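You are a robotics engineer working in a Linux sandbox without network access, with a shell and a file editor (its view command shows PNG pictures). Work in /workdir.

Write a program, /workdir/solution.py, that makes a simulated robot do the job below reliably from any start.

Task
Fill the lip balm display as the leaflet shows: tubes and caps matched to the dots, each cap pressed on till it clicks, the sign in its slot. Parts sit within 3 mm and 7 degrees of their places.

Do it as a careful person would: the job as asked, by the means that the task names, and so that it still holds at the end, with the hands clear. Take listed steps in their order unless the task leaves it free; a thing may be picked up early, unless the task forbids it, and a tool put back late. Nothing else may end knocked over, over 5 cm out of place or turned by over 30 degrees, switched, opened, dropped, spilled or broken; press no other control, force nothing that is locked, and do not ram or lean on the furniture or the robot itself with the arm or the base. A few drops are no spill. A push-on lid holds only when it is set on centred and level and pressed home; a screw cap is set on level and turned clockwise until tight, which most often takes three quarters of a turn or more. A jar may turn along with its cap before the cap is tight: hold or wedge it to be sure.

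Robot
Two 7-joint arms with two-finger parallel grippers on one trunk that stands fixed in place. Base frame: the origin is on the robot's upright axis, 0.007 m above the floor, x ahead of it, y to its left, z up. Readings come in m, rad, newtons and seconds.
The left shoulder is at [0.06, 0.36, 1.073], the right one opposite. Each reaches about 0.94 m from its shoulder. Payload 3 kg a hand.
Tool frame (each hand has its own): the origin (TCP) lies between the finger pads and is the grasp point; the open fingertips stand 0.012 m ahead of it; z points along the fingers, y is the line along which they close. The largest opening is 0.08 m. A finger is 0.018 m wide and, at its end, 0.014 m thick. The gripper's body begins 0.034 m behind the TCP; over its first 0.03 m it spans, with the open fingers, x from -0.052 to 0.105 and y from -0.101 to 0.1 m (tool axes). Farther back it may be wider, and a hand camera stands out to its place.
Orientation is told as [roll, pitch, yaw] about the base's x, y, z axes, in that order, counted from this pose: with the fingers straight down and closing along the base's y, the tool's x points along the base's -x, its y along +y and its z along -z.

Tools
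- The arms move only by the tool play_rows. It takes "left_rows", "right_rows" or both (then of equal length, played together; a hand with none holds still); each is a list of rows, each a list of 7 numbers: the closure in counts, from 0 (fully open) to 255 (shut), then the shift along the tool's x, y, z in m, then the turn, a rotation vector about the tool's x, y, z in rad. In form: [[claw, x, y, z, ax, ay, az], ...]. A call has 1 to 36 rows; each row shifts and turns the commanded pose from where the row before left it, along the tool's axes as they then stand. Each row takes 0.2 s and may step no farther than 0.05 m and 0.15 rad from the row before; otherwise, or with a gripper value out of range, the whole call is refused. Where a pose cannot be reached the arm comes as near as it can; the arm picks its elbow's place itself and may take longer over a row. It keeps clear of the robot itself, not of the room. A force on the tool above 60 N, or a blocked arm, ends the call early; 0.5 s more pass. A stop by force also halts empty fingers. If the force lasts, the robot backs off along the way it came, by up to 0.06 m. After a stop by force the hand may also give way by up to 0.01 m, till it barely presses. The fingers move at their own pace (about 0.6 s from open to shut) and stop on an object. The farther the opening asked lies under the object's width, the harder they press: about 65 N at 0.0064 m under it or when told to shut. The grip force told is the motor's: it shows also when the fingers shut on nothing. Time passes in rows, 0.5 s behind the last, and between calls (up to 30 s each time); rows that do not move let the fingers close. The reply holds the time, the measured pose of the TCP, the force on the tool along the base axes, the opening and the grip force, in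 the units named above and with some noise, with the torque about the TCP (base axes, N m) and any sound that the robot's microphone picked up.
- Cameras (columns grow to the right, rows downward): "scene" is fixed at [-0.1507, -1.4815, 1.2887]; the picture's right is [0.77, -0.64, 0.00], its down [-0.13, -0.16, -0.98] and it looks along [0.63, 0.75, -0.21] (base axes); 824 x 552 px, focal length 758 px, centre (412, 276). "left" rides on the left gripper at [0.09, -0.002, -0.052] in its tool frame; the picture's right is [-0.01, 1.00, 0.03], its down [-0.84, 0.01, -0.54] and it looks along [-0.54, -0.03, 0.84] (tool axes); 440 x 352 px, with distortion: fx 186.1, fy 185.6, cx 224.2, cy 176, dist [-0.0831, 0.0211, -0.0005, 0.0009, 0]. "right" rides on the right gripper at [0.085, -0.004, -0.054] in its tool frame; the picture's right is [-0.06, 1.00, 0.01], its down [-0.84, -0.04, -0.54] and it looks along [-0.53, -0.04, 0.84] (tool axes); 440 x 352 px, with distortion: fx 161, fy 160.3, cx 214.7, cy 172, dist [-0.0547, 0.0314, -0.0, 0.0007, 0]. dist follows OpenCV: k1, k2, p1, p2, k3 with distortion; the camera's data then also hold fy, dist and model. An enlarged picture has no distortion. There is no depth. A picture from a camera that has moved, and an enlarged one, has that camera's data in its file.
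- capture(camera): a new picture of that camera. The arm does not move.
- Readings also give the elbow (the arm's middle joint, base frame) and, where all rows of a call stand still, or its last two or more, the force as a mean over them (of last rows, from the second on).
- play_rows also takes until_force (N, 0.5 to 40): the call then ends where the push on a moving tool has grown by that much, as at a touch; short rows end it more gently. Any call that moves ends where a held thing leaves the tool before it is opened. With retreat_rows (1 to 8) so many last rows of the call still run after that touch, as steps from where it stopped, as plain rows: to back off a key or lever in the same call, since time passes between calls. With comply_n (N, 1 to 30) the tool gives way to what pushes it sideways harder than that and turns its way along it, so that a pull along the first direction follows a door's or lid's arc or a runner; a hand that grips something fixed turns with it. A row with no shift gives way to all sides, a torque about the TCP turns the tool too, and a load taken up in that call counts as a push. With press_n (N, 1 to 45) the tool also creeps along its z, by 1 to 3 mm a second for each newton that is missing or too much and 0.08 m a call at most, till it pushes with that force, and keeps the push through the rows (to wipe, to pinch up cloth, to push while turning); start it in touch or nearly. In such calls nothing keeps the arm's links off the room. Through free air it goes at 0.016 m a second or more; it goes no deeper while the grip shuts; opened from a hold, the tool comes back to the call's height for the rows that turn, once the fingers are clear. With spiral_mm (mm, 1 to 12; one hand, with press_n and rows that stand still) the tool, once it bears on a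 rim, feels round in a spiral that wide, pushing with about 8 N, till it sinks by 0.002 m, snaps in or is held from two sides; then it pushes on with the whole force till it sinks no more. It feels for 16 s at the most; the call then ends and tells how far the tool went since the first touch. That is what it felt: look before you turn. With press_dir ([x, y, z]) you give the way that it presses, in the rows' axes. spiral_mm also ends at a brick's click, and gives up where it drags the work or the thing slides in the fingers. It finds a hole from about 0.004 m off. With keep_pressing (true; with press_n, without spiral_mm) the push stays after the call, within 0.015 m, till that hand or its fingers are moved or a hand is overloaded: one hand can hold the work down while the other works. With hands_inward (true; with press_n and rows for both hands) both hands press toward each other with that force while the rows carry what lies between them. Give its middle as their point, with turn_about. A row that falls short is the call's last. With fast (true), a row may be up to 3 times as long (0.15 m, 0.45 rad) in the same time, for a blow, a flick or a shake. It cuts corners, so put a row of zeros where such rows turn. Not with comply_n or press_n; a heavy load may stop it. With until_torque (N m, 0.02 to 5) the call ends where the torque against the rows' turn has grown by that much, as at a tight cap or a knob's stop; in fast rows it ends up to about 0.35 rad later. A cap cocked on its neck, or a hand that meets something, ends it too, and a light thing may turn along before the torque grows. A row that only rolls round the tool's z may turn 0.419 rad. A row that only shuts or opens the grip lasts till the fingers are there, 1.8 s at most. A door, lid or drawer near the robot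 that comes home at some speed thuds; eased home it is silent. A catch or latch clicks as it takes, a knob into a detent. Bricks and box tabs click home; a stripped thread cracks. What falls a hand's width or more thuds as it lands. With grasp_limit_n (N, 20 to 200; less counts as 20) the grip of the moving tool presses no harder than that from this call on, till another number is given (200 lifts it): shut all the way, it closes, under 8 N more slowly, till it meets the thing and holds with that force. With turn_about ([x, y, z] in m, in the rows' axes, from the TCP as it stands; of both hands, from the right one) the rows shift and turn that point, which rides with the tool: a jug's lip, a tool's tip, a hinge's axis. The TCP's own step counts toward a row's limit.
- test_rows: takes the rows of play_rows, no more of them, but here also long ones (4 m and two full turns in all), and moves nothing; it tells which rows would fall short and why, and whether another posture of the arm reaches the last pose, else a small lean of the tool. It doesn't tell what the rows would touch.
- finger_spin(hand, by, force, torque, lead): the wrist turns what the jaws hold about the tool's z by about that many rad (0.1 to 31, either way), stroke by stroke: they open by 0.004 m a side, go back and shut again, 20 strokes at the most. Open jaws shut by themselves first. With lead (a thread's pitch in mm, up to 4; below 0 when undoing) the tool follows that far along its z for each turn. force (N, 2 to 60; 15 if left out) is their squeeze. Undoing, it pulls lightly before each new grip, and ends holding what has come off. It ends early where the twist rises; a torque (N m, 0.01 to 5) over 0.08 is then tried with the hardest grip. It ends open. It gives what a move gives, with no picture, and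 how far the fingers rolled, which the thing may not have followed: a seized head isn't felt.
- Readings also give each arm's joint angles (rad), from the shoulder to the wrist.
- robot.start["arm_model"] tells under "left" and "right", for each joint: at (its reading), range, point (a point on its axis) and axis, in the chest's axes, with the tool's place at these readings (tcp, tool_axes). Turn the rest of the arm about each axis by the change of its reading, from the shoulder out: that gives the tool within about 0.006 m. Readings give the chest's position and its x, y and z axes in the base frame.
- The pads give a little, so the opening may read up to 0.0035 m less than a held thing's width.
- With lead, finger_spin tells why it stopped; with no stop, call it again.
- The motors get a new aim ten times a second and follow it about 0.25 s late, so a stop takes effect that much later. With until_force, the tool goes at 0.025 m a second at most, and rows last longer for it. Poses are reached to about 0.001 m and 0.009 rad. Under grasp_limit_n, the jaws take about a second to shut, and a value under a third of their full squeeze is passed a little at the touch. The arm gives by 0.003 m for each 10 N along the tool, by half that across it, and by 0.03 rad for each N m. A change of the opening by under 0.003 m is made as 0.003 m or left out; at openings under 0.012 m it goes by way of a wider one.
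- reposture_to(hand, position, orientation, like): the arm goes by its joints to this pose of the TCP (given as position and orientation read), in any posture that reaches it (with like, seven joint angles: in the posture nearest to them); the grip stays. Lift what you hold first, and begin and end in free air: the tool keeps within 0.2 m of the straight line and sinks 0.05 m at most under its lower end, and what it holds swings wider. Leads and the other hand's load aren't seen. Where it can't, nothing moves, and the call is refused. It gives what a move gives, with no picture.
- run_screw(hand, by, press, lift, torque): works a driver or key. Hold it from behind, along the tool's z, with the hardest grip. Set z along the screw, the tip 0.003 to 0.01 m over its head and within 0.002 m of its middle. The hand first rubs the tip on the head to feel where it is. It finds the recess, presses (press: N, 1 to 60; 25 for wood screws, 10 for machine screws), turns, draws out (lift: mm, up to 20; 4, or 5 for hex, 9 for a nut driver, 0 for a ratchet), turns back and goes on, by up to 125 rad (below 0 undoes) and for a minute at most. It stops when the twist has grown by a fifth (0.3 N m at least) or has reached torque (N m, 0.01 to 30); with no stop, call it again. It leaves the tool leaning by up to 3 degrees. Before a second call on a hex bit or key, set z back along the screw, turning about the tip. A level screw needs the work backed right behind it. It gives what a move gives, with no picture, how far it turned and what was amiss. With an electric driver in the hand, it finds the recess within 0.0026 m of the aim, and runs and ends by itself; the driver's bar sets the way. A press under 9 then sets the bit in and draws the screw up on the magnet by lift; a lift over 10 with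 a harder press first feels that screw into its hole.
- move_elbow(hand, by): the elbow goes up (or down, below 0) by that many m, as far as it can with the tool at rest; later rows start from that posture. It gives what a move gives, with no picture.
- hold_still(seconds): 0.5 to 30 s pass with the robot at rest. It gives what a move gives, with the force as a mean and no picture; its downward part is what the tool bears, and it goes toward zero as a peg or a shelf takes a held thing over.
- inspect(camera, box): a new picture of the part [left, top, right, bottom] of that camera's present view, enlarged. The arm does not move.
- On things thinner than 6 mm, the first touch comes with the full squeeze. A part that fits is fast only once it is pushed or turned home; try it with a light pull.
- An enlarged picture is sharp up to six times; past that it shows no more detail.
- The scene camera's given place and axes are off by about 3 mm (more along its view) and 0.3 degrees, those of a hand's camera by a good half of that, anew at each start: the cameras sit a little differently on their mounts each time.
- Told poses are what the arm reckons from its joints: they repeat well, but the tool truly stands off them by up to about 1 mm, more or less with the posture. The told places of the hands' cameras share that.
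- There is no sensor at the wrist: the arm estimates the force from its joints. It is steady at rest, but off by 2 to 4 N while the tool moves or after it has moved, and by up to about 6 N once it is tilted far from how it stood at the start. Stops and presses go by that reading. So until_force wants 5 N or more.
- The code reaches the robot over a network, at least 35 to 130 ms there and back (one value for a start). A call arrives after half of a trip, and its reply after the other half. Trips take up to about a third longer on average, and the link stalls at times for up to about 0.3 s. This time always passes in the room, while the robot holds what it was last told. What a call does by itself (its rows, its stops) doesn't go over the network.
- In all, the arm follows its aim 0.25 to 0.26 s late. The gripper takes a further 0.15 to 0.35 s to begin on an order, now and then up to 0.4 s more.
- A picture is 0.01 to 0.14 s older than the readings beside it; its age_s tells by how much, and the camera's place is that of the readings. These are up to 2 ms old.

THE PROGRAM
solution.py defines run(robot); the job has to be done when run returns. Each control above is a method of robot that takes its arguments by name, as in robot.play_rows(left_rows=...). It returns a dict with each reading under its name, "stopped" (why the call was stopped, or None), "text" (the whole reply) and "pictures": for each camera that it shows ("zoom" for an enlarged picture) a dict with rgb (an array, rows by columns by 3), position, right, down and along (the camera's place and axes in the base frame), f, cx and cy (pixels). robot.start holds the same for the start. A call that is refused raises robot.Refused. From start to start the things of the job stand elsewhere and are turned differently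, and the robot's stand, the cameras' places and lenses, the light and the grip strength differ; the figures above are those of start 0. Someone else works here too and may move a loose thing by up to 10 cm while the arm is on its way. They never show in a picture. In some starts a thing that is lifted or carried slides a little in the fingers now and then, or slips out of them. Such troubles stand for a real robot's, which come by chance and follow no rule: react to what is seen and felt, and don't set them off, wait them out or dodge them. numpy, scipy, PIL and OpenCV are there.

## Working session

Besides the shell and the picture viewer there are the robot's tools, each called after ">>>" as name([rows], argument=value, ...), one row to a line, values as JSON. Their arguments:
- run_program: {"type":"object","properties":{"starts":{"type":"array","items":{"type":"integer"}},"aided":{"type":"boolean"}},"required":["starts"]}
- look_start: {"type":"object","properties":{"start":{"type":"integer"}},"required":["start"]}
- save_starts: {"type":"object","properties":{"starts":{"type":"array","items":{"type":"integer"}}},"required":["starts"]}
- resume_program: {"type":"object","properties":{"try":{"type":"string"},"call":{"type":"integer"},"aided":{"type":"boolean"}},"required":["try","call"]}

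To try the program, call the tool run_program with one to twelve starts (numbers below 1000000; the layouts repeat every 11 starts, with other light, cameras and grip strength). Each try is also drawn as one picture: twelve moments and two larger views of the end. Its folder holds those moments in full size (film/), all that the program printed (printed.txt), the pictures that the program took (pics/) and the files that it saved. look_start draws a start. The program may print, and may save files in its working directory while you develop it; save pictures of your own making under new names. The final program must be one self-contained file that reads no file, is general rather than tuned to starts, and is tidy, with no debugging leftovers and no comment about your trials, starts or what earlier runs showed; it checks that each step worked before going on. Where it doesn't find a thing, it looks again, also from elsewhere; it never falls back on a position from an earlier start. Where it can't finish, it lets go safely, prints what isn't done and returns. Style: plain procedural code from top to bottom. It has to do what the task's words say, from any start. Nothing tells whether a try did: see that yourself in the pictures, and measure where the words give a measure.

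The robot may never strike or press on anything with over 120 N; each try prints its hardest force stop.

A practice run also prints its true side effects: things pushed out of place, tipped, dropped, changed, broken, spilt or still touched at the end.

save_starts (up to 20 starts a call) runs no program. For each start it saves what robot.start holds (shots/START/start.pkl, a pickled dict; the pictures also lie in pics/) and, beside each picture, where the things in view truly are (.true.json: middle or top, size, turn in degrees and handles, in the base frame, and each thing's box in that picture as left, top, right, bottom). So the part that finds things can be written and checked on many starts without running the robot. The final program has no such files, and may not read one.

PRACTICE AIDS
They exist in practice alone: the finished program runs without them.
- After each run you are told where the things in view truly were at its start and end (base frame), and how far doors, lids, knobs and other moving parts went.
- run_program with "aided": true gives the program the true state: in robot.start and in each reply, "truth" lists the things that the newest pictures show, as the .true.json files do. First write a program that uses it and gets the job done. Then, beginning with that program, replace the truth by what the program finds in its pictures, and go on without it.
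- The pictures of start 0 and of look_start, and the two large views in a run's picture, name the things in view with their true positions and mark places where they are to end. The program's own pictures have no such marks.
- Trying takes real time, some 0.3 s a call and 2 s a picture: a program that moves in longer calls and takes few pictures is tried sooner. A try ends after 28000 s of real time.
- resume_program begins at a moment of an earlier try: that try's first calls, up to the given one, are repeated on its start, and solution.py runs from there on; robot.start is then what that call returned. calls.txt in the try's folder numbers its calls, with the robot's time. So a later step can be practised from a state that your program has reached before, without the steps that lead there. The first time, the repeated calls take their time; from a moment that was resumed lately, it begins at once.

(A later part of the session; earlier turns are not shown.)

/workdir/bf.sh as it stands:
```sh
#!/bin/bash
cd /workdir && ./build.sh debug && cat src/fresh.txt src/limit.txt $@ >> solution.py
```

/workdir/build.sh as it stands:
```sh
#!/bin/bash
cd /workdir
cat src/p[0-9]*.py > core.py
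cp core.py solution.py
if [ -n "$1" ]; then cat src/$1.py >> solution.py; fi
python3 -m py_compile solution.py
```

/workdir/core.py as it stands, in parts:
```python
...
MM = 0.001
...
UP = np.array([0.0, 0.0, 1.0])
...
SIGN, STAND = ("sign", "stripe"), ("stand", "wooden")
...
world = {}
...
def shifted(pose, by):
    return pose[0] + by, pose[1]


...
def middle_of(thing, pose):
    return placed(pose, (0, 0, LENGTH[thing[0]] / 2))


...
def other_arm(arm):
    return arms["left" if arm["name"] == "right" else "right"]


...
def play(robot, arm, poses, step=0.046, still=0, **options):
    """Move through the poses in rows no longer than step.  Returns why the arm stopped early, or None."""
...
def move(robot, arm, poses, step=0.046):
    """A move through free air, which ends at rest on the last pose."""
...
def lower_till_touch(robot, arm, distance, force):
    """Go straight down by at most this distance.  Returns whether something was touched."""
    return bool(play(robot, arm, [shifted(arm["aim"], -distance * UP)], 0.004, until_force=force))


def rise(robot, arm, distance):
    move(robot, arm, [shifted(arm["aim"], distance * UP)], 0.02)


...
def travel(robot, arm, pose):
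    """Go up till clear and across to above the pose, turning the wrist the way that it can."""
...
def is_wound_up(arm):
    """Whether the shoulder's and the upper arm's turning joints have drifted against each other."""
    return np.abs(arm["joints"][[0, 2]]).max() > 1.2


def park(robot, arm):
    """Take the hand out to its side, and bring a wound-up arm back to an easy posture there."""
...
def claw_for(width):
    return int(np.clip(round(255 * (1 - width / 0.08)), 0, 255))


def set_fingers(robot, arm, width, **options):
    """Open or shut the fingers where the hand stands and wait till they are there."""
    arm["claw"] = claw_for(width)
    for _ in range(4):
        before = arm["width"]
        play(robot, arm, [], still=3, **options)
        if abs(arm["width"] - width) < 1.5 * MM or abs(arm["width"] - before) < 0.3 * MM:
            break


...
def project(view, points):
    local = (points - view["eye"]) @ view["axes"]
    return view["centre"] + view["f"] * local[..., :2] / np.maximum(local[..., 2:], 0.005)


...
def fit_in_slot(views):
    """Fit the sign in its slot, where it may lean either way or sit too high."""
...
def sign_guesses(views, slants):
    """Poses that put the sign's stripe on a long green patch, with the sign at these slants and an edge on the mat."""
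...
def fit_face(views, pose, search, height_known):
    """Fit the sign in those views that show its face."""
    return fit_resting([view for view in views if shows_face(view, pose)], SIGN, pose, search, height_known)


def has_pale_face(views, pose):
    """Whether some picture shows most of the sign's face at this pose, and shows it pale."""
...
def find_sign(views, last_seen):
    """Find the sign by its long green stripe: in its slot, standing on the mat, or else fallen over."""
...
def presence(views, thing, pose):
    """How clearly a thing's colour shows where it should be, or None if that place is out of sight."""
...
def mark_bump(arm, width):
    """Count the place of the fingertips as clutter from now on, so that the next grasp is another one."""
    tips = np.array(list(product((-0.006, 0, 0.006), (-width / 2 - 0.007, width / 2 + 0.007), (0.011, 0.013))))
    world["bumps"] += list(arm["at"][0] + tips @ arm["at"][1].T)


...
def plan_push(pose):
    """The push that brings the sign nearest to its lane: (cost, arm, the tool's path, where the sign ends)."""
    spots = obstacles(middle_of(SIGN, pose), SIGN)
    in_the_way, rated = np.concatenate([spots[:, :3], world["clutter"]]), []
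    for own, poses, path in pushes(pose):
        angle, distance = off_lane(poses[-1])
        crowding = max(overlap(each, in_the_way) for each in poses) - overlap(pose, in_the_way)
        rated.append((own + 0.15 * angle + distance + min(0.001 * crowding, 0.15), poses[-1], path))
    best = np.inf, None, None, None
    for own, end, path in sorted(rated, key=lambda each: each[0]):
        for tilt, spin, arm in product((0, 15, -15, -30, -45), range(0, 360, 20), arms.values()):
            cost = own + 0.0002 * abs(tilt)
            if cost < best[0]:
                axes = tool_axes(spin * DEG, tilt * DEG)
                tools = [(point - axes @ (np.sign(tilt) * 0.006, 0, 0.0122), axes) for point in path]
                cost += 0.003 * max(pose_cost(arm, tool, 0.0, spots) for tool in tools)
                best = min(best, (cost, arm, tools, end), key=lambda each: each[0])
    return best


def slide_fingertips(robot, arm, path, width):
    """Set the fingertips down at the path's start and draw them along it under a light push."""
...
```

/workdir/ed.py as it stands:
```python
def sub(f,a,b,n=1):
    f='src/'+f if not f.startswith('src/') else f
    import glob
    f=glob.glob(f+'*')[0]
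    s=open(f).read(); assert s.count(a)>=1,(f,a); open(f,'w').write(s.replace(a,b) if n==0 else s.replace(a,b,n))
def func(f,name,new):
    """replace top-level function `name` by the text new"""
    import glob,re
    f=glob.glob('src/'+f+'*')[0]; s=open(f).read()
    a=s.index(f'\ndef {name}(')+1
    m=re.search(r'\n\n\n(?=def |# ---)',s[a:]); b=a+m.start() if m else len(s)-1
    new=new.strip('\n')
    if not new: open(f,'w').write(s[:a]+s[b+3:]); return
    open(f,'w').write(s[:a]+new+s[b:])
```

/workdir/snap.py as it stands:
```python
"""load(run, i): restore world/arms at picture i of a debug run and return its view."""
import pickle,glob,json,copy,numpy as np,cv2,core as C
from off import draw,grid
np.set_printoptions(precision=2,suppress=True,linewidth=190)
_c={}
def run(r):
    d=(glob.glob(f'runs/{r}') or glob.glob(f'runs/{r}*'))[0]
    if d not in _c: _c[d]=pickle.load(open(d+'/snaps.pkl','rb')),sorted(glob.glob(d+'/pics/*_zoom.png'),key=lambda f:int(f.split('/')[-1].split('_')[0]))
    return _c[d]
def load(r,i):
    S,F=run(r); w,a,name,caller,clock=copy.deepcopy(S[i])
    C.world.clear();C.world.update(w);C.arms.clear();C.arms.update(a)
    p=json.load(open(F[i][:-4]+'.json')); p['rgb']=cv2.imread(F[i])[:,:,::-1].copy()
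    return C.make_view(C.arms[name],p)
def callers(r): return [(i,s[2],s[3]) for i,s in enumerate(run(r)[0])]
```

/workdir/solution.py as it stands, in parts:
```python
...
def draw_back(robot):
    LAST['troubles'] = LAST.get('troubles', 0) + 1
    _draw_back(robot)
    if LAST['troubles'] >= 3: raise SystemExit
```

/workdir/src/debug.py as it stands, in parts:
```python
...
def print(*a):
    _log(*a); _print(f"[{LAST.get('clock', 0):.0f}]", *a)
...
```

```bash
cd /workdir; cat runs/041_start55/printed.txt; cut -c1-260 runs/041_start55/log.txt | tail -n +2 | grep -v -E "find_clutter|find_things" | uniq
```

```text
[854] Trouble: the sign is not under the hand
[886] Trouble: the sign is not under the hand
[598] calibrate_camera #0 left [ 2.79 -1.09 -2.52]
[602] calibrate_camera #1 right [-2.41  1.25  1.98]
[652] find_sign #25 0.60 [ 862.29 -312.7   748.65] head=-7 slant=110 off=157,175
[652] survey #25 mat=0.7426 k=0.9769 stand=[765.8  -30.05 743.61] -22.3 loose=1 lying=[('sign', 'stripe')] errors=[]
[652] plan_push #25 [ 862.29 -312.7   748.65] head=-7 slant=110 off=157,175 cost=0.628 right p=[ 861.39 -312.7   762.21] spin=180 tilt=30 stretch=0.647 -> [ 785.11 -288.58  762.21] expect [ 786.01 -288.58  748.65] head=-7 slant=110 off=157,95
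[690]    press 5 [ 0.5 -2.7  2.6] [ 783.8 -289.3  756.9]
[708] find_sign #37 0.96 [ 828.71 -302.55  756.19] head=-6 slant=74 off=156,140
[708] survey #37 mat=0.7426 k=0.9769 stand=[765.87 -29.64 743.48] -22.3 loose=1 lying=[('sign', 'stripe')] errors=[]
[708] plan_push #37 [ 828.71 -302.55  756.19] head=-6 slant=74 off=156,140 cost=0.569 right p=[ 828.71 -302.55  768.39] spin=40 tilt=0 stretch=0.690 -> [ 752.58 -277.96  768.39] expect [ 752.58 -277.96  756.19] head=-6 slant=74 off=156,60
[736]    press 5 [ 5.3 -1.2  6.9] [ 755.3 -278.4  756.2]
[750] find_sign #49 0.99 [ 776.43 -284.87  742.9 ] head=-5 slant=90 off=155,84
[750] survey #49 mat=0.7426 k=0.9769 stand=[765.81 -29.79 743.69] -22.3 loose=1 lying=[('sign', 'stripe')] errors=[]
[750] plan_push #49 [ 776.43 -284.87  742.9 ] head=-5 slant=90 off=155,84 cost=0.468 right p=[ 786.07 -380.32  754.76] spin=40 tilt=0 stretch=0.648 -> [ 801.17 -294.01  754.76] expect [ 775.54 -214.88  742.9 ] head=6 slant=90 off=144,92
[781]    press 5 [-2.3 -9.2  7.1] [ 801.8 -298.2  754.3]
[794] find_sign #61 1.00 [ 776.85 -212.54  742.79] head=1 slant=90 off=149,91
[794] survey #61 mat=0.7426 k=0.9769 stand=[767.02 -26.62 743.48] -22.2 loose=1 lying=[('sign', 'stripe')] errors=[]
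[794] plan_push #61 [ 776.85 -212.54  742.79] head=1 slant=90 off=149,91 cost=0.387 right p=[ 846.58 -181.52  755.9 ] spin=60 tilt=15 stretch=0.697 -> [ 753.95 -178.59  755.9 ] expect [ 707.82 -224.17  742.79] head=18 slant=90 off=132,34
[826]    press 5 [8.1 1.7 4.6] [ 756.7 -177.2  755.8]
[840] survey #73 mat=0.7426 k=0.9769 stand=[766.99 -26.66 743.58] -22.1 loose=1 lying=[] errors=[(('sign', 'stripe'), 43.3)]
[840] plan_sign #73 cost=0.4 right p=[ 694.43 -213.27  816.14] spin=96 tilt=20 stretch=0.562 [24.06 -0.   69.49] slot=(np.float64(3.235991388023681e-13), 0.0)
[854] Trouble: the sign is not under the hand
[872] survey #87 mat=0.7426 k=0.9769 stand=[766.92 -26.45 743.58] -22.2 loose=1 lying=[] errors=[(('sign', 'stripe'), 43.4)]
[872] plan_sign #87 cost=0.4 right p=[ 693.85 -213.25  816.15] spin=97 tilt=20 stretch=0.562 [24.06 -0.   69.49] slot=(np.float64(1.122439762996409e-14), 0.0)
[886] Trouble: the sign is not under the hand
[905] find_sign #101 0.99 [ 700.97 -211.15  742.6 ] head=7 slant=90 off=143,41
[905] survey #101 mat=0.7426 k=0.9769 stand=[766.74 -26.47 743.65] -22.2 loose=1 lying=[('sign', 'stripe')] errors=[]
[905] plan_push #101 [ 700.97 -211.15  742.6 ] head=7 slant=90 off=143,41 cost=0.337 right p=[ 764.04 -153.27  755.43] spin=-80 tilt=45 stretch=0.664 -> [ 644.96 -165.3   755.43] expect [ 636.7  -238.89  742.6 ] head=40 slant=90 off=110,16
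[939]    press 5 [6.3 2.7 5.1] [ 646.9 -164.   756.7]
[955] find_sign #113 0.52 [ 693.62 -190.75  761.23] head=-143 slant=115 off=67,55
[970] find_sign #119 0.92 [ 632.67 -238.12  744.68] head=38 slant=90 off=112,17
[970] survey #119 mat=0.7426 k=0.9769 stand=[766.74 -26.35 743.64] -22.2 loose=1 lying=[('sign', 'stripe')] errors=[]
[970] plan_push #119 [ 632.67 -238.12  744.68] head=38 slant=90 off=112,17 cost=0.259 right p=[ 612.03 -323.71  754.76] spin=60 tilt=0 stretch=0.478 -> [ 707.29 -251.25  754.76] expect [ 672.98 -180.89  744.68] head=72 slant=90 off=78,54
[1006]    STOP stopped in row 8 (right hand): the force on the tool passed its limit at 60 N (the readings are from after the stop); the commanded pose is now the measured one
[1006]    press 5 [ 0.   0.6 -1.3] [ 621.9 -314.   754.2]
[1022] find_sign #131 0.52 [ 695.14 -189.66  759.66] head=-142 slant=115 off=68,57
[1038] find_sign #137 0.92 [ 634.38 -237.58  744.7 ] head=39 slant=90 off=111,17
[1038] survey #137 mat=0.7426 k=0.9769 stand=[767.21 -26.18 743.7 ] -22.1 loose=1 lying=[('sign', 'stripe')] errors=[]
[1038] plan_push #137 [ 634.38 -237.58  744.7 ] head=39 slant=90 off=111,17 cost=0.258 right p=[ 614.69 -323.39  754.76] spin=60 tilt=0 stretch=0.481 -> [ 709.14 -249.87  754.76] expect [ 674.05 -179.9   744.7 ] head=72 slant=90 off=78,55
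[1077]    press 5 [-3.2 -4.   4.9] [ 709.1 -251.5  754.2]
[1092] find_sign #149 0.92 [ 678.71 -179.31  743.88] head=66 slant=90 off=84,42
[1092] survey #149 mat=0.7426 k=0.9769 stand=[780.97 -15.45 743.68] -21.0 loose=1 lying=[('sign', 'stripe')] errors=[]
[1092] plan_push #149 [ 678.71 -179.31  743.88] head=66 slant=90 off=84,42 cost=0.155 right p=[656.5  -94.12 754.76] spin=60 tilt=0 stretch=0.576 -> [ 606.74 -202.97  754.76] expect [ 670.2  -248.79  743.88] head=100 slant=90 off=50,24
[1122]    press 5 [ 1.  10.   7.9] [ 607.6 -198.3  754. ]
[1152] find_sign #167 0.88 [ 667.1  -255.1   743.71] head=93 slant=90 off=57,26
[1152] survey #167 mat=0.7426 k=0.9769 stand=[779.35 -20.11 743.68] -20.9 loose=1 lying=[('sign', 'stripe')] errors=[]
[1152] plan_push #167 [ 667.1  -255.1   743.71] head=93 slant=90 off=57,26 cost=0.085 right p=[ 725.86 -320.67  754.76] spin=60 tilt=0 stretch=0.590 -> [ 720.26 -201.12  754.76] expect [ 642.86 -189.44  743.71] head=127 slant=90 off=23,21
[1190]    press 5 [-2.  -9.3  7.8] [ 721.5 -204.2  754.1]
[1218] find_sign #185 0.93 [ 642.69 -181.44  745.26] head=123 slant=90 off=27,20
[1218] survey #185 mat=0.7426 k=0.9769 stand=[781.13 -12.23 743.8 ] -20.8 loose=1 lying=[('sign', 'stripe')] errors=[]
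[1218] plan_push #185 [ 642.69 -181.44  745.26] head=123 slant=90 off=27,20 cost=0.031 right p=[ 582.08 -138.62  754.76] spin=0 tilt=0 stretch=0.492 -> [ 628.65 -218.75  754.76] expect [ 689.1  -233.84  745.26] head=140 slant=90 off=10,4
[1253]    press 5 [-5.3  4.5  2. ] [ 627.8 -219.2  754.1]
[1266] find_sign #197 0.92 [ 691.54 -233.82  742.81] head=143 slant=89 off=7,4
[1266] survey #197 mat=0.7426 k=0.9769 stand=[786.95 -15.28 743.57] -20.1 loose=1 lying=[('sign', 'stripe')] errors=[]
[1295] feel_table_edge #197 0.5235 y=-0.189
[1309]    press 5 [ 6.  -4.7  4.2] [ 600.1 -180.2  754.3]
[1336] find_sign #215 0.94 [ 549.4  -159.33  741.53] head=148 slant=105 off=2,20
[1336] survey #215 mat=0.7426 k=0.9769 stand=[773.61  -7.59 743.76] -21.6 loose=1 lying=[('sign', 'stripe')] errors=[]
[1384] pinch_overhang #215 [ 499.32 -184.56  744.56] w=0.0024
[1398] survey #227 mat=0.7426 k=0.9769 stand=[773.73  -7.53 743.68] -21.6 loose=0 lying=[] errors=[]
[1410] measure_sign_in_hand #229 in_hand=[-46.2   -0.    73.09] ang=-0.1 err=[-0.14 -0.56 -0.11] true tilt=0 mine=0.1
[1410] corner_depths #229 [-30.59 -30.4 ] at [ 0.57 -0.76 30.5 ] F=[-1.5  1.4 -1.8]
[1411] measure_sign_in_hand #231 in_hand=[-46.66  -0.    72.9 ] ang=-0.1 err=[-0.51 -0.98  0.18] true tilt=4 mine=3.6
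[1411] corner_depths #231 [ -8.2 -16.9] at [-0.43  2.24 12.55] F=[-0.6  1.7 -1.1]
[1411] measure_near_end #231 in_hand=[-46.66   0.29  72.9 ] ang=-0.1
[1415] measure_sign_in_hand #232 in_hand=[-46.23   0.29  72.74] ang=-0.2 err=[-1.1  -0.18 -0.18] true tilt=4 mine=3.5
[1415] corner_depths #232 [ 5.01 -3.38] at [ 0.02  2.11 -0.82] F=[ 0.2 -0.8 -1.6]
[1418] measure_sign_in_hand #233 in_hand=[-46.67   0.29  73.09] ang=0.0 err=[-0.16 -0.63  0.28] true tilt=1 mine=0.4
[1418] corner_depths #233 [17.61 17.26] at [ -0.02  -0.86 -17.43] F=[-1.2 -1.  -1.4]
[1418] enter_slot #233 True lean=0 aside=0.0
[1421] insert_sign #233 [-0.02 -0.86  0.15] F=[-0.5  0.1 -2.8]
[1421] confirm_sign #234 done
[1430] real 838 cpu 240 pictures 235
```

View /workdir/runs/041_start55/film.png

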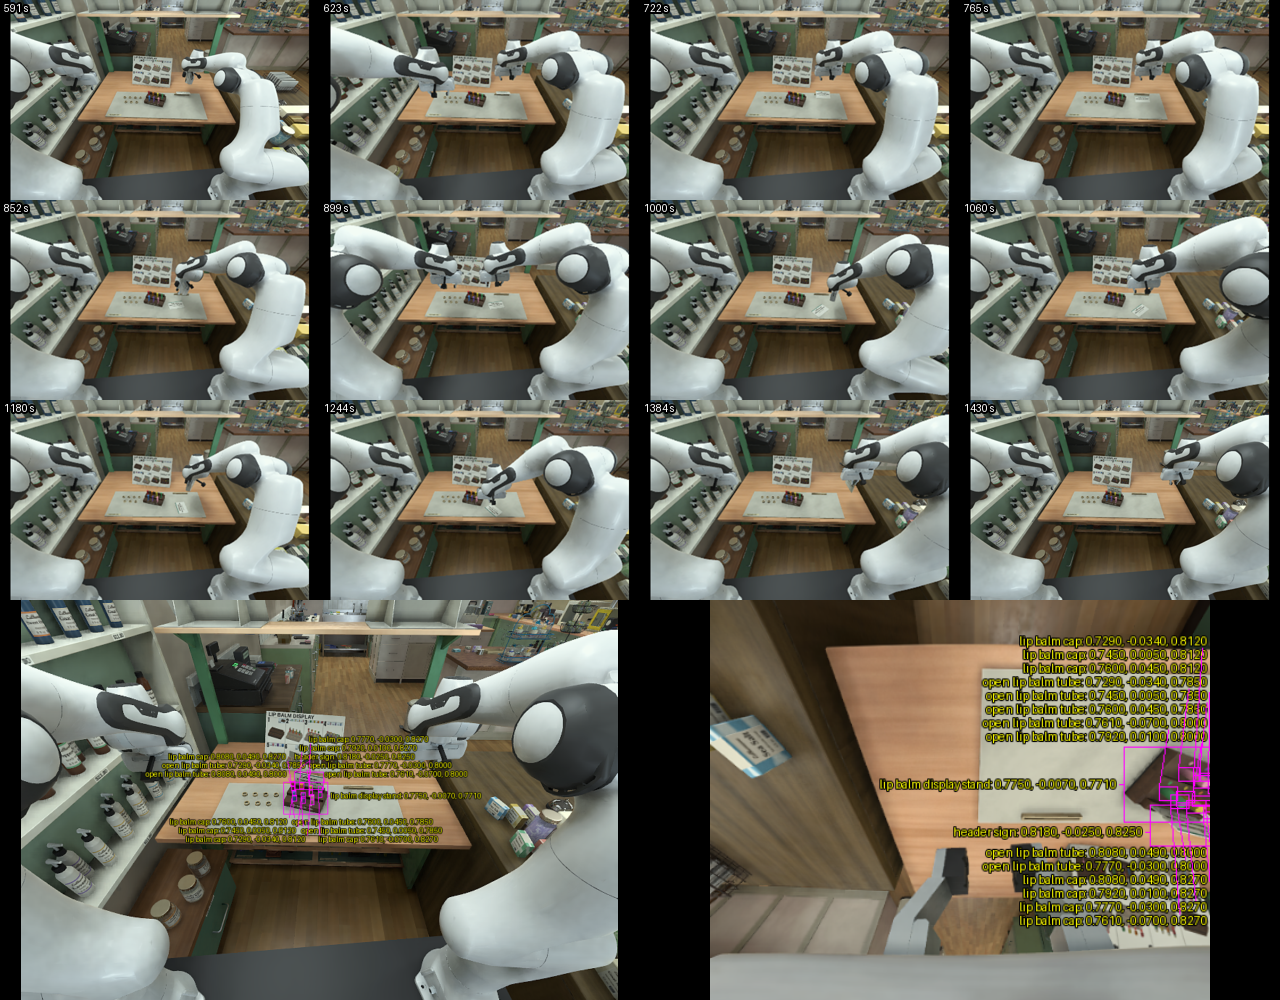

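```bash
cd /workdir && python3 - <<'E'
from ed import *
func('p5','find_sign','''def find_sign(views, last_seen):
    """Find the sign by its long green stripe: in its slot, standing on the mat, or else fallen over."""
    upright = [fit_in_slot(views)] + [fit_face(views, guess, 0.005, True) for guess in sign_guesses(views, [0])]
    found = [max(upright, key=lambda each: each[1])]
    if found[0][1] < 0.8:
        guesses = sign_guesses(views, np.outer((-1, 1), (5, 20, 35, 50, 65, 76, 84, 90, 98, 110)).ravel())
        guesses = sorted((guess for guess in guesses if has_pale_face(views, guess)),
                         key=lambda guess: -(presence(views, SIGN, guess) or 0))
        for guess in guesses[:16] + [last_seen] * bool(last_seen):
            pose, share = fit_face(views, fit_face(views, guess, 0.012, False)[0], 0.005, False)
            if share > found[0][1] + 0.1 and presence(views, SIGN, pose) and has_pale_face(views, pose):
                found.append((pose, share))
    return max((each for each in found if each[1] > 0.45), key=lambda each: each[1], default=(None, 0.0))''')
func('p8_t','slide_fingertips','''def slide_fingertips(robot, arm, path, width):
    """Set the fingertips down at the path's start and draw them along it.

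    They only skim the mat, which would come along under a push, but they press on the sign's face.
    """
    park(robot, other_arm(arm))
    arm["claw"] = claw_for(width)
    travel(robot, arm, path[0])
    move(robot, arm, [shifted(path[0], 0.025 * UP)], 0.03)
    if not lower_till_touch(robot, arm, 0.037, 6) or abs(arm["at"][0][2] - path[0][0][2]) > 0.006:
        mark_bump(arm, width)
        raise RuntimeError("the fingertips did not come down where they should")
    path = [shifted(each, (arm["at"][0][2] - each[0][2]) * UP) for each in path]
    if np.linalg.norm(path[0][0] - middle_of(SIGN, world["loose"][SIGN])) < 0.03:
        play(robot, arm, path[:1] * 3 + path, 0.005, still=1, press_n=5, press_dir=(-UP @ arm["aim"][1]).tolist())
    else:
        play(robot, arm, path, 0.005, until_force=12)
    arm["aim"] = arm["at"][0], arm["aim"][1]
    rise(robot, arm, 0.03)''')
E
./bf.sh; cat > t_tmp.py <<'E'
import snap,core as C,numpy as np,cv2,pickle
r='041_start55'
for a,b in ((62,74),(76,88),(102,114)):
    vs=[snap.load(r,i) for i in range(a,b)]; snap.load(r,b); C.world['loose']={}
    print([round(C.fit_face(vs, g, 0.005, True)[1],2) for g in C.sign_guesses(vs,[0])])
    p,s=C.find_sign(vs,None); print(C.middle_of(C.SIGN,p),s)
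E
python3 t_tmp.py; grep -n " 7[3-5][0-9]\.. s" runs/041_start55/calls.txt | head; grep -n " 61[0-9]\.. s" runs/027_start35/calls.txt; grep -n " 8[56][0-9]\.. s" runs/022_start28/calls.txt
```

```text
[np.float64(0.49), np.float64(0.61), np.float64(0.49), np.float64(0.49), np.float64(0.08), 0.0, np.float64(0.16), np.float64(0.25), np.float64(0.24), np.float64(0.2), np.float64(0.24), np.float64(0.2)]
[ 0.7  -0.21  0.74] 0.9919354838709677
[np.float64(0.08), 0.0, np.float64(0.14), np.float64(0.12), np.float64(0.52), np.float64(0.61), np.float64(0.52), np.float64(0.48), np.float64(0.25), np.float64(0.17), np.float64(0.25), np.float64(0.17)]
[ 0.7  -0.21  0.74] 0.9946524064171123
[np.float64(0.08), 0.0, 0.0, 0.0]
[ 0.69 -0.19  0.76] 0.5201793721973094
474:474 730.1 s play_rows
475:475 732.5 s play_rows
476:476 736.4 s play_rows
477:477 737.8 s play_rows
478:478 738.9 s play_rows
479:479 741.9 s play_rows
480:480 742.0 s inspect
481:481 742.0 s inspect
482:482 742.1 s inspect
483:483 745.2 s play_rows
400:400 610.6 s play_rows
401:401 612.7 s play_rows
402:402 617.1 s play_rows
535:535 852.3 s play_rows
536:536 852.5 s inspect
537:537 852.6 s inspect
538:538 852.8 s inspect
539:539 854.9 s play_rows
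540:540 857.8 s play_rows
541:541 859.0 s play_rows
542:542 861.9 s play_rows
543:543 863.1 s play_rows
544:544 866.1 s play_rows
545:545 867.4 s play_rows
546:546 867.5 s inspect
547:547 867.6 s inspect
548:548 867.8 s inspect
```

```bash
cd /workdir && python3 - <<'E'
from ed import *
func('p5','find_sign','''def find_sign(views, last_seen):
    """Find the sign by its long green stripe: in its slot, standing on the mat, or else fallen over."""
    found = [fit_in_slot(views)] + [fit_face(views, guess, 0.005, True) for guess in sign_guesses(views, [0])]
    if max(share for _, share in found) < 0.8:
        guesses = sign_guesses(views, np.outer((-1, 1), (5, 20, 35, 50, 65, 76, 84, 90, 98, 110)).ravel())
        guesses = sorted((guess for guess in guesses if has_pale_face(views, guess)),
                         key=lambda guess: -(presence(views, SIGN, guess) or 0))
        for guess in guesses[:16] + [last_seen] * bool(last_seen):
            pose, share = fit_face(views, fit_face(views, guess, 0.012, False)[0], 0.005, False)
            if presence(views, SIGN, pose) and has_pale_face(views, pose):
                # A pose that is free in all directions fits more easily, so it counts for less.
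                found.append((pose, 0.85 * share))
    return max((each for each in found if each[1] > 0.45), key=lambda each: each[1], default=(None, 0.0))''')
E
sed -i 's/>= 3: raise/>= 4: raise/' src/limit.txt; ./bf.sh
```

```text
(no output)
```

>>> resume_program(try="027_start35", call=402, aided=true)

```text
start 35: the program ran to its end; ended at 1062 s after 245 calls; force stops 0; side effects: none; picture: runs/042_start35/film.png
truly, at the start (base frame, m): lip balm display stand middle [0.781, -0.065, 0.779], turned -86.0 degrees; open lip balm tube middle [0.83, 0.206, 0.781], turned 36.0 degrees; open lip balm tube middle [0.777, 0.201, 0.781], turned 22.0 degrees; open lip balm tube middle [0.752, 0.128, 0.781], turned -92.0 degrees; open lip balm tube middle [0.762, 0.245, 0.781], turned 90.0 degrees; open lip balm tube middle [0.836, 0.166, 0.781], turned -56.0 degrees; open lip balm tube middle [0.872, 0.232, 0.781], turned 47.0 degrees; open lip balm tube middle [0.841, 0.095, 0.781], turned 68.0 degrees; header sign middle [0.871, -0.317, 0.793], turned 85.0 degrees; lip balm cap middle [0.804, -0.244, 0.759], turned -143.0 degrees; lip balm cap middle [0.784, -0.379, 0.759], turned 60.0 degrees; lip balm cap middle [0.734, -0.29, 0.759], turned 77.0 degrees; lip balm cap middle [0.79, -0.289, 0.759], turned 2.0 degrees; lip balm cap middle [0.762, -0.337, 0.759], turned 62.0 degrees; lip balm cap middle [0.76, -0.252, 0.759], turned 116.0 degrees; lip balm cap middle [0.814, -0.33, 0.759], turned -159.0 degrees
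truly, at the end (base frame, m): lip balm display stand middle [0.781, -0.065, 0.779], turned -86.0 degrees; open lip balm tube middle [0.787, 0.001, 0.808], turned -24.0 degrees; open lip balm tube middle [0.79, -0.043, 0.808], turned 32.0 degrees; open lip balm tube middle [0.793, -0.086, 0.808], turned -92.0 degrees; open lip balm tube middle [0.795, -0.13, 0.808], turned 72.0 degrees; open lip balm tube middle [0.744, -0.024, 0.793], turned -16.0 degrees; open lip balm tube middle [0.748, -0.067, 0.793], turned 37.0 degrees; open lip balm tube middle [0.751, -0.111, 0.793], turned 148.0 degrees; header sign middle [0.826, -0.063, 0.834], turned 94.0 degrees; lip balm cap middle [0.787, 0.001, 0.836], turned 84.0 degrees; lip balm cap middle [0.79, -0.043, 0.836], turned 142.0 degrees; lip balm cap middle [0.793, -0.086, 0.836], turned 97.0 degrees; lip balm cap middle [0.795, -0.13, 0.836], turned 74.0 degrees; lip balm cap middle [0.744, -0.024, 0.821], turned 27.0 degrees; lip balm cap middle [0.748, -0.067, 0.821], turned 105.0 degrees; lip balm cap middle [0.751, -0.111, 0.821], turned -139.0 degrees
[1062] The display is filled.
```

```bash
cd /workdir; cut -c1-260 runs/042_start35/log.txt | tail -n +2 | grep -v -E "find_clutter|find_things|survey" | uniq | head -40; sed -n 1,3p runs/022_start28/printed.txt; grep -n "no longer" -B6 runs/022_start28/log.txt | cut -c1-200
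```

```text
[621] calibrate_camera #0 left [ 0.16 -0.41 -2.54]
[625] calibrate_camera #1 right [0.1  0.89 0.64]
[636] find_sign #13 0.74 [ 858.57 -322.24  761.74] head=175 slant=106 off=25,150
[636] plan_push #13 [ 858.57 -322.24  761.74] head=175 slant=106 off=25,150 cost=0.239 right p=[ 860.59 -320.55  775.08] spin=40 tilt=15 stretch=0.683 -> [ 782.01 -305.54  775.08] expect [ 779.99 -307.23  761.74] head=175 slant=106 off=25,70
[664]    press 5 [ 3.8 -1.2  4.5] [ 782.7 -306.2  765.7]
[680] find_sign #25 0.68 [ 803.89 -312.46  749.61] head=175 slant=90 off=25,95
[680] plan_push #25 [ 803.89 -312.46  749.61] head=175 slant=90 off=25,95 cost=0.143 right p=[ 761.18 -405.08  761.27] spin=40 tilt=0 stretch=0.623 -> [ 754.1  -342.56  761.27] expect [ 811.22 -273.14  749.61] head=164 slant=90 off=14,103
[722] find_sign #37 0.69 [ 816.25 -275.57  749.76] head=165 slant=90 off=15,107
[722] plan_push #37 [ 816.25 -275.57  749.76] head=165 slant=90 off=15,107 cost=0.151 right p=[ 757.15 -358.69  761.27] spin=40 tilt=0 stretch=0.618 -> [ 759.86 -321.04  761.27] expect [ 822.51 -256.58  749.76] head=159 slant=90 off=9,118
[764] find_sign #49 0.72 [ 821.   -251.69  750.14] head=161 slant=90 off=11,118
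[764] plan_push #49 [ 821.   -251.69  750.14] head=161 slant=90 off=11,118 cost=0.164 right p=[ 756.51 -330.71  761.27] spin=40 tilt=0 stretch=0.618 -> [ 761.71 -293.32  761.27] expect [ 828.51 -233.15  750.14] head=155 slant=90 off=5,133
[808] find_sign #61 0.73 [ 826.55 -233.64  749.91] head=157 slant=90 off=7,130
[808] plan_push #61 [ 826.55 -233.64  749.91] head=157 slant=90 off=7,130 cost=0.171 right p=[ 826.55 -233.64  762.11] spin=60 tilt=0 stretch=0.697 -> [ 755.69 -270.78  762.11] expect [ 755.69 -270.78  749.91] head=157 slant=90 off=7,50
[839]    press 5 [3.4 2.1 4.9] [ 758.  -270.1  763.8]
[854] find_sign #73 0.78 [ 758.66 -270.53  749.53] head=157 slant=90 off=7,53
[854] plan_push #73 [ 758.66 -270.53  749.53] head=157 slant=90 off=7,53 cost=0.045 right p=[ 812.21 -186.32  762.41] spin=80 tilt=15 stretch=0.675 -> [ 796.83 -239.71  762.41] expect [ 741.37 -306.59  749.53] head=151 slant=90 off=1,33
[897] find_sign #85 0.79 [ 748.68 -303.93  748.98] head=158 slant=90 off=8,39
[926] feel_table_edge #85 0.5262 y=-0.227
[971] find_sign #103 0.85 [ 556.7  -191.58  746.35] head=149 slant=100 off=1,22
[1014] pinch_overhang #103 [ 505.67 -217.36  751.07] w=0.0026
[1041] measure_sign_in_hand #117 in_hand=[-46.57   0.    75.49] ang=-0.2 err=[0.11 1.67 0.76] true tilt=3 mine=3.2
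[1041] corner_depths #117 [-29.95 -29.65] at [-1.23 -1.01 29.8 ] F=[ 0.  -0.5 -0.6]
[1042] measure_sign_in_hand #119 in_hand=[-45.85   0.    74.67] ang=-0.5 err=[0.23 1.38 0.84] true tilt=5 mine=4.7
[1042] corner_depths #119 [ -9.25 -17.78] at [-0.46  2.98 13.51] F=[ 0.6 -0.4 -1.8]
[1042] measure_near_end #119 in_hand=[-45.85   0.04  74.67] ang=-0.5
[1046] measure_sign_in_hand #120 in_hand=[-46.05   0.04  75.16] ang=-0.5 err=[-0.63  1.27  0.7 ] true tilt=5 mine=5.2
[1046] corner_depths #120 [ 5.47 -4.28] at [-0.29  3.25 -0.6 ] F=[-0.2  1.5  0.3]
[1050] measure_sign_in_hand #121 in_hand=[-46.08   0.04  75.24] ang=-0.4 err=[0.2  1.08 0.59] true tilt=3 mine=3.3
[1050] corner_depths #121 [17.87 17.76] at [  0.6   -0.02 -17.82] F=[-0.6  0.7  0.6]
[1050] enter_slot #121 True lean=3 aside=0.0
[1053] insert_sign #121 [ 0.6  -0.02  0.12] F=[ 0.1 -0.4  0.4]
[1053] confirm_sign #122 done
[1062] The display is filled.
[1062] real 444 cpu 97 pictures 123
[303] Trouble: the pink cap is no longer where it was
[700] Trouble: the fingers did not close on the sign
[752] Trouble: the right arm fell 6 mm short
57-[292]    REPLY ['heard: snap']
58-[294] press_cap #57 ('cap', 'yellow') ok
59-[294] plan_part #57 ('cap', 'red') cost=inf None
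60-[294] plan_part #57 ('cap', 'red') cost=2.4 right p=[823.   -68.12 755.43] spin=-30 tilt=15 stretch=0.710
61-[294] plan_part #57 ('cap', 'green') cost=7.0 right p=[800.8  -40.3  756.04] spin=40 tilt=15 stretch=0.685
62-[294] plan_part #57 ('cap', 'green') cost=7.0 right p=[800.8  -40.3  756.04] spin=40 tilt=15 stretch=0.685
63:[303] Trouble: the pink cap is no longer where it was
--
156-[777] survey #149 mat=0.7386 k=0.9658 stand=[789.51  47.45 739.65] -15.2 loose=0 lying=[] errors=[]
157-[793] Trouble: the right arm fell 15 mm short
158-[817] find_things #162 1.00 views=12
159-[817] survey #162 mat=0.7386 k=0.9658 stand=[789.6   47.67 739.76] -15.2 loose=0 lying=[] errors=[]
160-[832] Trouble: the right arm fell 12 mm short
161-[855]    REPLY ['heard: thud', 'stopped in row 8 (right hand): the held thing left the tool; the commanded pose is now the measured one']
162:[855] Trouble: the sign is no longer between the fingers
```

>>> resume_program(try="022_start28", call=543, aided=true)

```text
start 28: the program ran to its end; ended at 1174 s after 146 calls; force stops 0; side effects: none; picture: runs/043_start28/film.png
truly, at the start (base frame, m): lip balm display stand middle [0.785, 0.104, 0.767], turned -103.0 degrees; open lip balm tube middle [0.808, 0.308, 0.77], turned -42.0 degrees; open lip balm tube middle [0.805, 0.412, 0.77], turned 148.0 degrees; open lip balm tube middle [0.729, 0.369, 0.77], turned 146.0 degrees; open lip balm tube middle [0.801, 0.278, 0.77], turned -171.0 degrees; open lip balm tube middle [0.73, 0.318, 0.77], turned -125.0 degrees; open lip balm tube middle [0.734, 0.42, 0.77], turned -43.0 degrees; open lip balm tube middle [0.775, 0.385, 0.77], turned 174.0 degrees; header sign middle [0.887, -0.112, 0.781],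 turned 93.0 degrees; lip balm cap middle [0.825, -0.069, 0.748], turned -64.0 degrees; lip balm cap middle [0.753, -0.18, 0.748], turned -54.0 degrees; lip balm cap middle [0.779, -0.103, 0.748], turned 154.0 degrees; lip balm cap middle [0.803, -0.04, 0.748], turned 104.0 degrees; lip balm cap middle [0.751, -0.061, 0.748], turned 144.0 degrees; lip balm cap middle [0.812, -0.178, 0.748], turned -101.0 degrees; lip balm cap middle [0.806, -0.125, 0.748], turned -167.0 degrees
truly, at the end (base frame, m): lip balm display stand middle [0.792, 0.047, 0.767], turned -105.0 degrees; open lip balm tube middle [0.819, 0.106, 0.796], turned 17.0 degrees; open lip balm tube middle [0.807, 0.065, 0.796], turned 77.0 degrees; open lip balm tube middle [0.796, 0.024, 0.796], turned -167.0 degrees; open lip balm tube middle [0.785, -0.017, 0.796], turned 177.0 degrees; open lip balm tube middle [0.772, 0.097, 0.781], turned 93.0 degrees; open lip balm tube middle [0.761, 0.056, 0.781], turned 5.0 degrees; open lip balm tube middle [0.749, 0.015, 0.781], turned -128.0 degrees; header sign middle [0.648, -0.329, 0.74], turned 134.0 degrees; lip balm cap middle [0.819, 0.106, 0.823], turned 67.0 degrees; lip balm cap middle [0.807, 0.065, 0.823], turned 48.0 degrees; lip balm cap middle [0.796, 0.024, 0.823], turned -168.0 degrees; lip balm cap middle [0.785, -0.017, 0.823], turned 121.0 degrees; lip balm cap middle [0.772, 0.097, 0.808], turned 123.0 degrees; lip balm cap middle [0.761, 0.056, 0.808], turned -144.0 degrees; lip balm cap middle [0.749, 0.015, 0.808], turned 154.0 degrees
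[976] Trouble: the fingertips did not come down where they should
[1045] Trouble: the fingertips did not come down where they should
[1108] Trouble: the fingertips did not come down where they should
[1170] Trouble: the fingertips did not come down where they should
```

```bash
cd /workdir && cut -c1-260 runs/043_start28/log.txt | tail -n +2 | grep -v -E "find_things|survey" | uniq | head -40;  grep -E "slide_fing" runs/043_start28/moves.txt | cut -c1-200 | head; cat > t_tmp.py <<'E'
import snap,core as C,numpy as np,cv2,pickle
r='043_start28'
vs=[snap.load(r,i) for i in range(2,20)]
snap.load(r,20); p=C.world['loose'][C.SIGN]
ims=[]
for v in vs:
    if v['arm']['name']=='right':
        im=np.clip(v['rgb'],0,255).astype(np.uint8)[:,:,::-1].copy()
        for q in C.project(v,C.world['clutter']): cv2.circle(im,(int(q[0]),int(q[1])),1,(0,0,255),-1)
        ims.append(cv2.resize(im,(440,352)))
cv2.imwrite('v/a.png',np.vstack([np.hstack(ims[i:i+3]) for i in range(0,9,3)]))
E
python3 t_tmp.py
```

```text
[866] calibrate_camera #0 left [-0.67 -0.03 -2.3 ]
[870] calibrate_camera #1 right [-2.27 -0.62 -2.44]
[882] find_sign #13 0.85 [ 695.11 -299.    740.18] head=3 slant=91 off=147,119
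[882] find_clutter #13 1491
[882] plan_push #13 [ 695.11 -299.    740.18] head=3 slant=91 off=147,119 cost=0.463 right p=[ 760.8  -241.77  751.34] spin=60 tilt=0 stretch=0.633 -> [ 641.18 -246.36  751.34] expect [ 629.27 -322.76  740.18] head=37 slant=91 off=113,167
[929] find_sign #25 0.46 [ 701.96 -275.01  726.86] head=-136 slant=76 off=74,94
[944] find_sign #31 0.82 [ 646.45 -329.12  739.79] head=44 slant=90 off=106,164
[944] find_clutter #31 3177
[944] plan_push #31 [ 646.45 -329.12  739.79] head=44 slant=90 off=106,164 cost=0.394 right p=[ 633.93 -417.8   752.47] spin=60 tilt=15 stretch=0.525 -> [ 720.41 -335.04  752.47] expect [ 679.97 -267.67  739.79] head=78 slant=90 off=72,94
[976] Trouble: the fingertips did not come down where they should
[980] is_wound_up #31 right [-1.87 -0.87  1.47  2.05  0.89  1.34 -0.73]
[998] find_sign #43 0.47 [ 701.72 -275.31  726.03] head=-136 slant=73 off=74,95
[1013] find_sign #49 0.81 [ 646.45 -328.53  740.7 ] head=44 slant=90 off=106,163
[1013] find_clutter #49 3182
[1013] plan_push #49 [ 646.45 -328.53  740.7 ] head=44 slant=90 off=106,163 cost=0.390 right p=[ 633.8  -417.19  752.47] spin=60 tilt=15 stretch=0.525 -> [ 720.41 -334.56  752.47] expect [ 680.06 -267.13  740.7 ] head=78 slant=90 off=72,93
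[1045] Trouble: the fingertips did not come down where they should
[1062] find_sign #61 0.47 [ 701.48 -275.57  724.93] head=-136 slant=71 off=74,95
[1077] find_sign #67 0.82 [ 646.66 -328.91  740.28] head=44 slant=90 off=106,164
[1077] find_clutter #67 3158
[1077] plan_push #67 [ 646.66 -328.91  740.28] head=44 slant=90 off=106,164 cost=0.380 right p=[ 633.52 -417.01  752.47] spin=40 tilt=15 stretch=0.539 -> [ 719.92 -334.16  752.47] expect [ 680.12 -267.43  740.28] head=78 slant=90 off=72,94
[1108] Trouble: the fingertips did not come down where they should
[1124] find_sign #79 0.47 [ 701.21 -274.77  727.78] head=-136 slant=72 off=74,94
[1139] find_sign #85 0.82 [ 646.5  -328.55  740.49] head=44 slant=90 off=106,163
[1139] find_clutter #85 3168
[1139] plan_push #85 [ 646.5  -328.55  740.49] head=44 slant=90 off=106,163 cost=0.390 right p=[ 634.   -417.23  752.47] spin=60 tilt=15 stretch=0.525 -> [ 720.46 -334.44  752.47] expect [ 680.   -267.09  740.49] head=78 slant=90 off=72,93
[1170] Trouble: the fingertips did not come down where they should
[1174] real 281 cpu 116 pictures 86
[906.0] recover_sign>slide_fingertips>move r at=[ 759.8 -241.8  776.7] miss=[-1.   -0.03  0.36] [-0.1  0.1  0.1] F=[2.3 2.9 2. ] T=[-0.45  0.21  0.05] w=0.0 g=22.7 q=[-2.26 -1.27  2.13  1.41  1.13  1.
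[908.4] recover_sign>slide_fingertips>lower_till_touch r at=[ 760.4 -241.6  751.1] miss=[ 0.6  0.2 11.4] [-0.1  0.1  0.1] F=[0.9 2.5 1.5] T=[-0.31  0.04  0.1 ] w=0.0 g=23.5 q=[-2.28 -1.31  2.15  1.38 
[914.6] work_on>recover_sign>slide_fingertips r at=[ 641.3 -246.5  751.5] miss=[ 0.12 -0.14  0.4 ] [-0.2 -0.   0.1] F=[ 1.2  3.2 -0.1] T=[-0.37  0.28  0.2 ] w=0.0 g=22.7 q=[-1.99 -1.12  2.14  1.91  1.
[916.1] slide_fingertips>rise>move r at=[ 641.3 -246.6  780.9] miss=[ 0.  -0.1 -0.6] [-0.2  0.1  0.1] F=[ 2.3  3.4 -0.5] T=[-0.46  0.4  -0.16] w=0.0 g=23.2 q=[-1.96 -1.08  2.09  1.94  1.21  0.95 -1.55
[973.1] recover_sign>slide_fingertips>move r at=[ 633.3 -417.6  776.9] miss=[-0.63  0.2  -0.57] [-0.1  0.2 -0.2] F=[1.9 3.1 1. ] T=[-0.41  0.16  0.13] w=0.0 g=23.8 q=[-2.2  -1.1   2.1   1.93  0.91  0.
[976.0] recover_sign>slide_fingertips>lower_till_touch r at=[ 633.2 -417.5  744.4] miss=[-0.1  0.1  4.5] [-0.1  0.2 -0.2] F=[1.4 4.2 0.3] T=[-0.67  0.29  0.13] w=0.0 g=23.4 q=[-2.24 -1.15  2.16  1.9  
[1042.2] recover_sign>slide_fingertips>move r at=[ 634.5 -417.1  778.2] miss=[0.7  0.09 0.73] [ 0.2 -0.3 -0.3] F=[1.3 3.2 0.8] T=[-0.36  0.18  0.21] w=0.0 g=31.5 q=[-0.08  0.62  0.02  1.99 -0.39  0.69
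[1045.0] recover_sign>slide_fingertips>lower_till_touch r at=[ 634.8 -416.6  744.6] miss=[0.3 0.5 3.4] [ 0.2 -0.3 -0.3] F=[0.  3.4 1.4] T=[-0.66  0.07  0.11] w=0.0 g=31.6 q=[-0.07  0.7   0.01  1.96 -0
[1104.7] recover_sign>slide_fingertips>move r at=[ 634.1 -416.7  777.6] miss=[0.58 0.31 0.13] [ 0.2 -0.  -0.2] F=[1.1 2.6 0.9] T=[-0.51  0.31  0.11] w=0.0 g=31.8 q=[-0.08  0.64  0.02  1.93 -0.27  0.78
[1107.5] recover_sign>slide_fingertips>lower_till_touch r at=[ 634.2 -416.4  744.5] miss=[0.1 0.3 3.9] [ 0.2 -0.  -0.2] F=[0.6 3.7 1.4] T=[-0.33  0.14  0.25] w=0.0 g=32.3 q=[-0.08  0.72  0.01  1.91 -0
```

View /workdir/v/a.png

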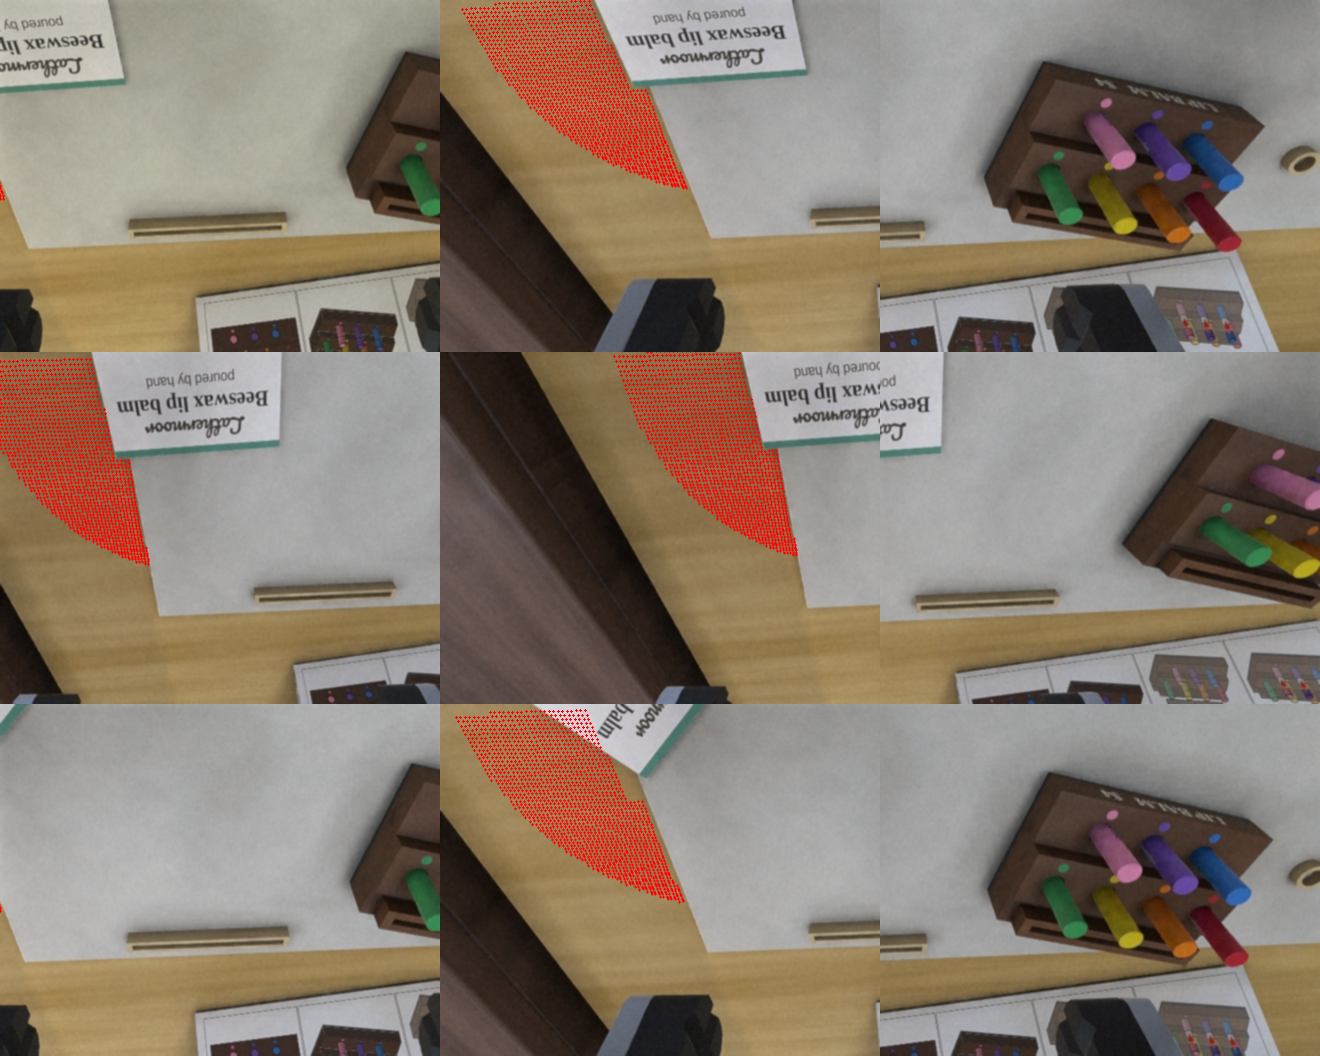

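```bash
cd /workdir && python3 - <<'E'
from ed import *
func('p8_t','slide_fingertips','''def slide_fingertips(robot, arm, path, width):
    """Set the fingertips down at the path's start and draw them along it.

    They press on the sign's face, but only skim the mat, which would come along under a push.
    """
    make_ready(robot, arm, width)
    travel(robot, arm, path[0])
    move(robot, arm, [shifted(path[0], 0.025 * UP)], 0.03)
    lower_till_touch(robot, arm, 0.031, 6)
    above = arm["at"][0][2] - path[0][0][2]
    if above > 0.006:
        mark_bump(arm, width)
        raise RuntimeError("the fingertips met something on their way down")
    if np.linalg.norm(path[0][0] - middle_of(SIGN, world["loose"][SIGN])) < 0.03:
        path = [shifted(each, above * UP) for each in path[:1] * 3 + path]
        play(robot, arm, path, 0.005, still=1, press_n=5, press_dir=(-UP @ arm["aim"][1]).tolist())
    else:
        if above < -3 * MM:
            # They are beside the mat, and have to pass over its edge.
            above = 0.8 * MM
            move(robot, arm, [shifted(path[0], above * UP)])
        play(robot, arm, [shifted(each, above * UP) for each in path], 0.005, until_force=6)
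    arm["aim"] = arm["at"][0], arm["aim"][1]
    rise(robot, arm, 0.03)''')
sub('p8_t','''    park(robot, other_arm(arm))
    arm["claw"] = 255
    travel(robot, arm, start)''','''    make_ready(robot, arm, 0.0)
    travel(robot, arm, start)''')
sub('p7','''    park(robot, other_arm(arm))
    if is_wound_up(arm):
        park(robot, arm)
    arm["claw"] = claw_for(width)
    travel(robot, arm, grasp)''','''    make_ready(robot, arm, width)
    travel(robot, arm, grasp)''')
sub('p3','''def set_fingers(''','''def make_ready(robot, arm, width):
    """Clear the way for this arm, whose fingers will go to this opening on its next move."""
    park(robot, other_arm(arm))
    if is_wound_up(arm):
        park(robot, arm)
    arm["claw"] = claw_for(width)


def set_fingers(''')
sub('p8_t',"""        rated.append((own + 0.15 * angle + distance + min(0.001 * crowding, 0.15), poses[-1], path))""",
"""        cost = own + 0.15 * angle + distance + max(distance - 0.07, 0) + np.clip(0.001 * crowding, -0.05, 0.15)
        rated.append((cost, poses[-1], path))""")
E
./bf.sh
```

```text
(no output)
```

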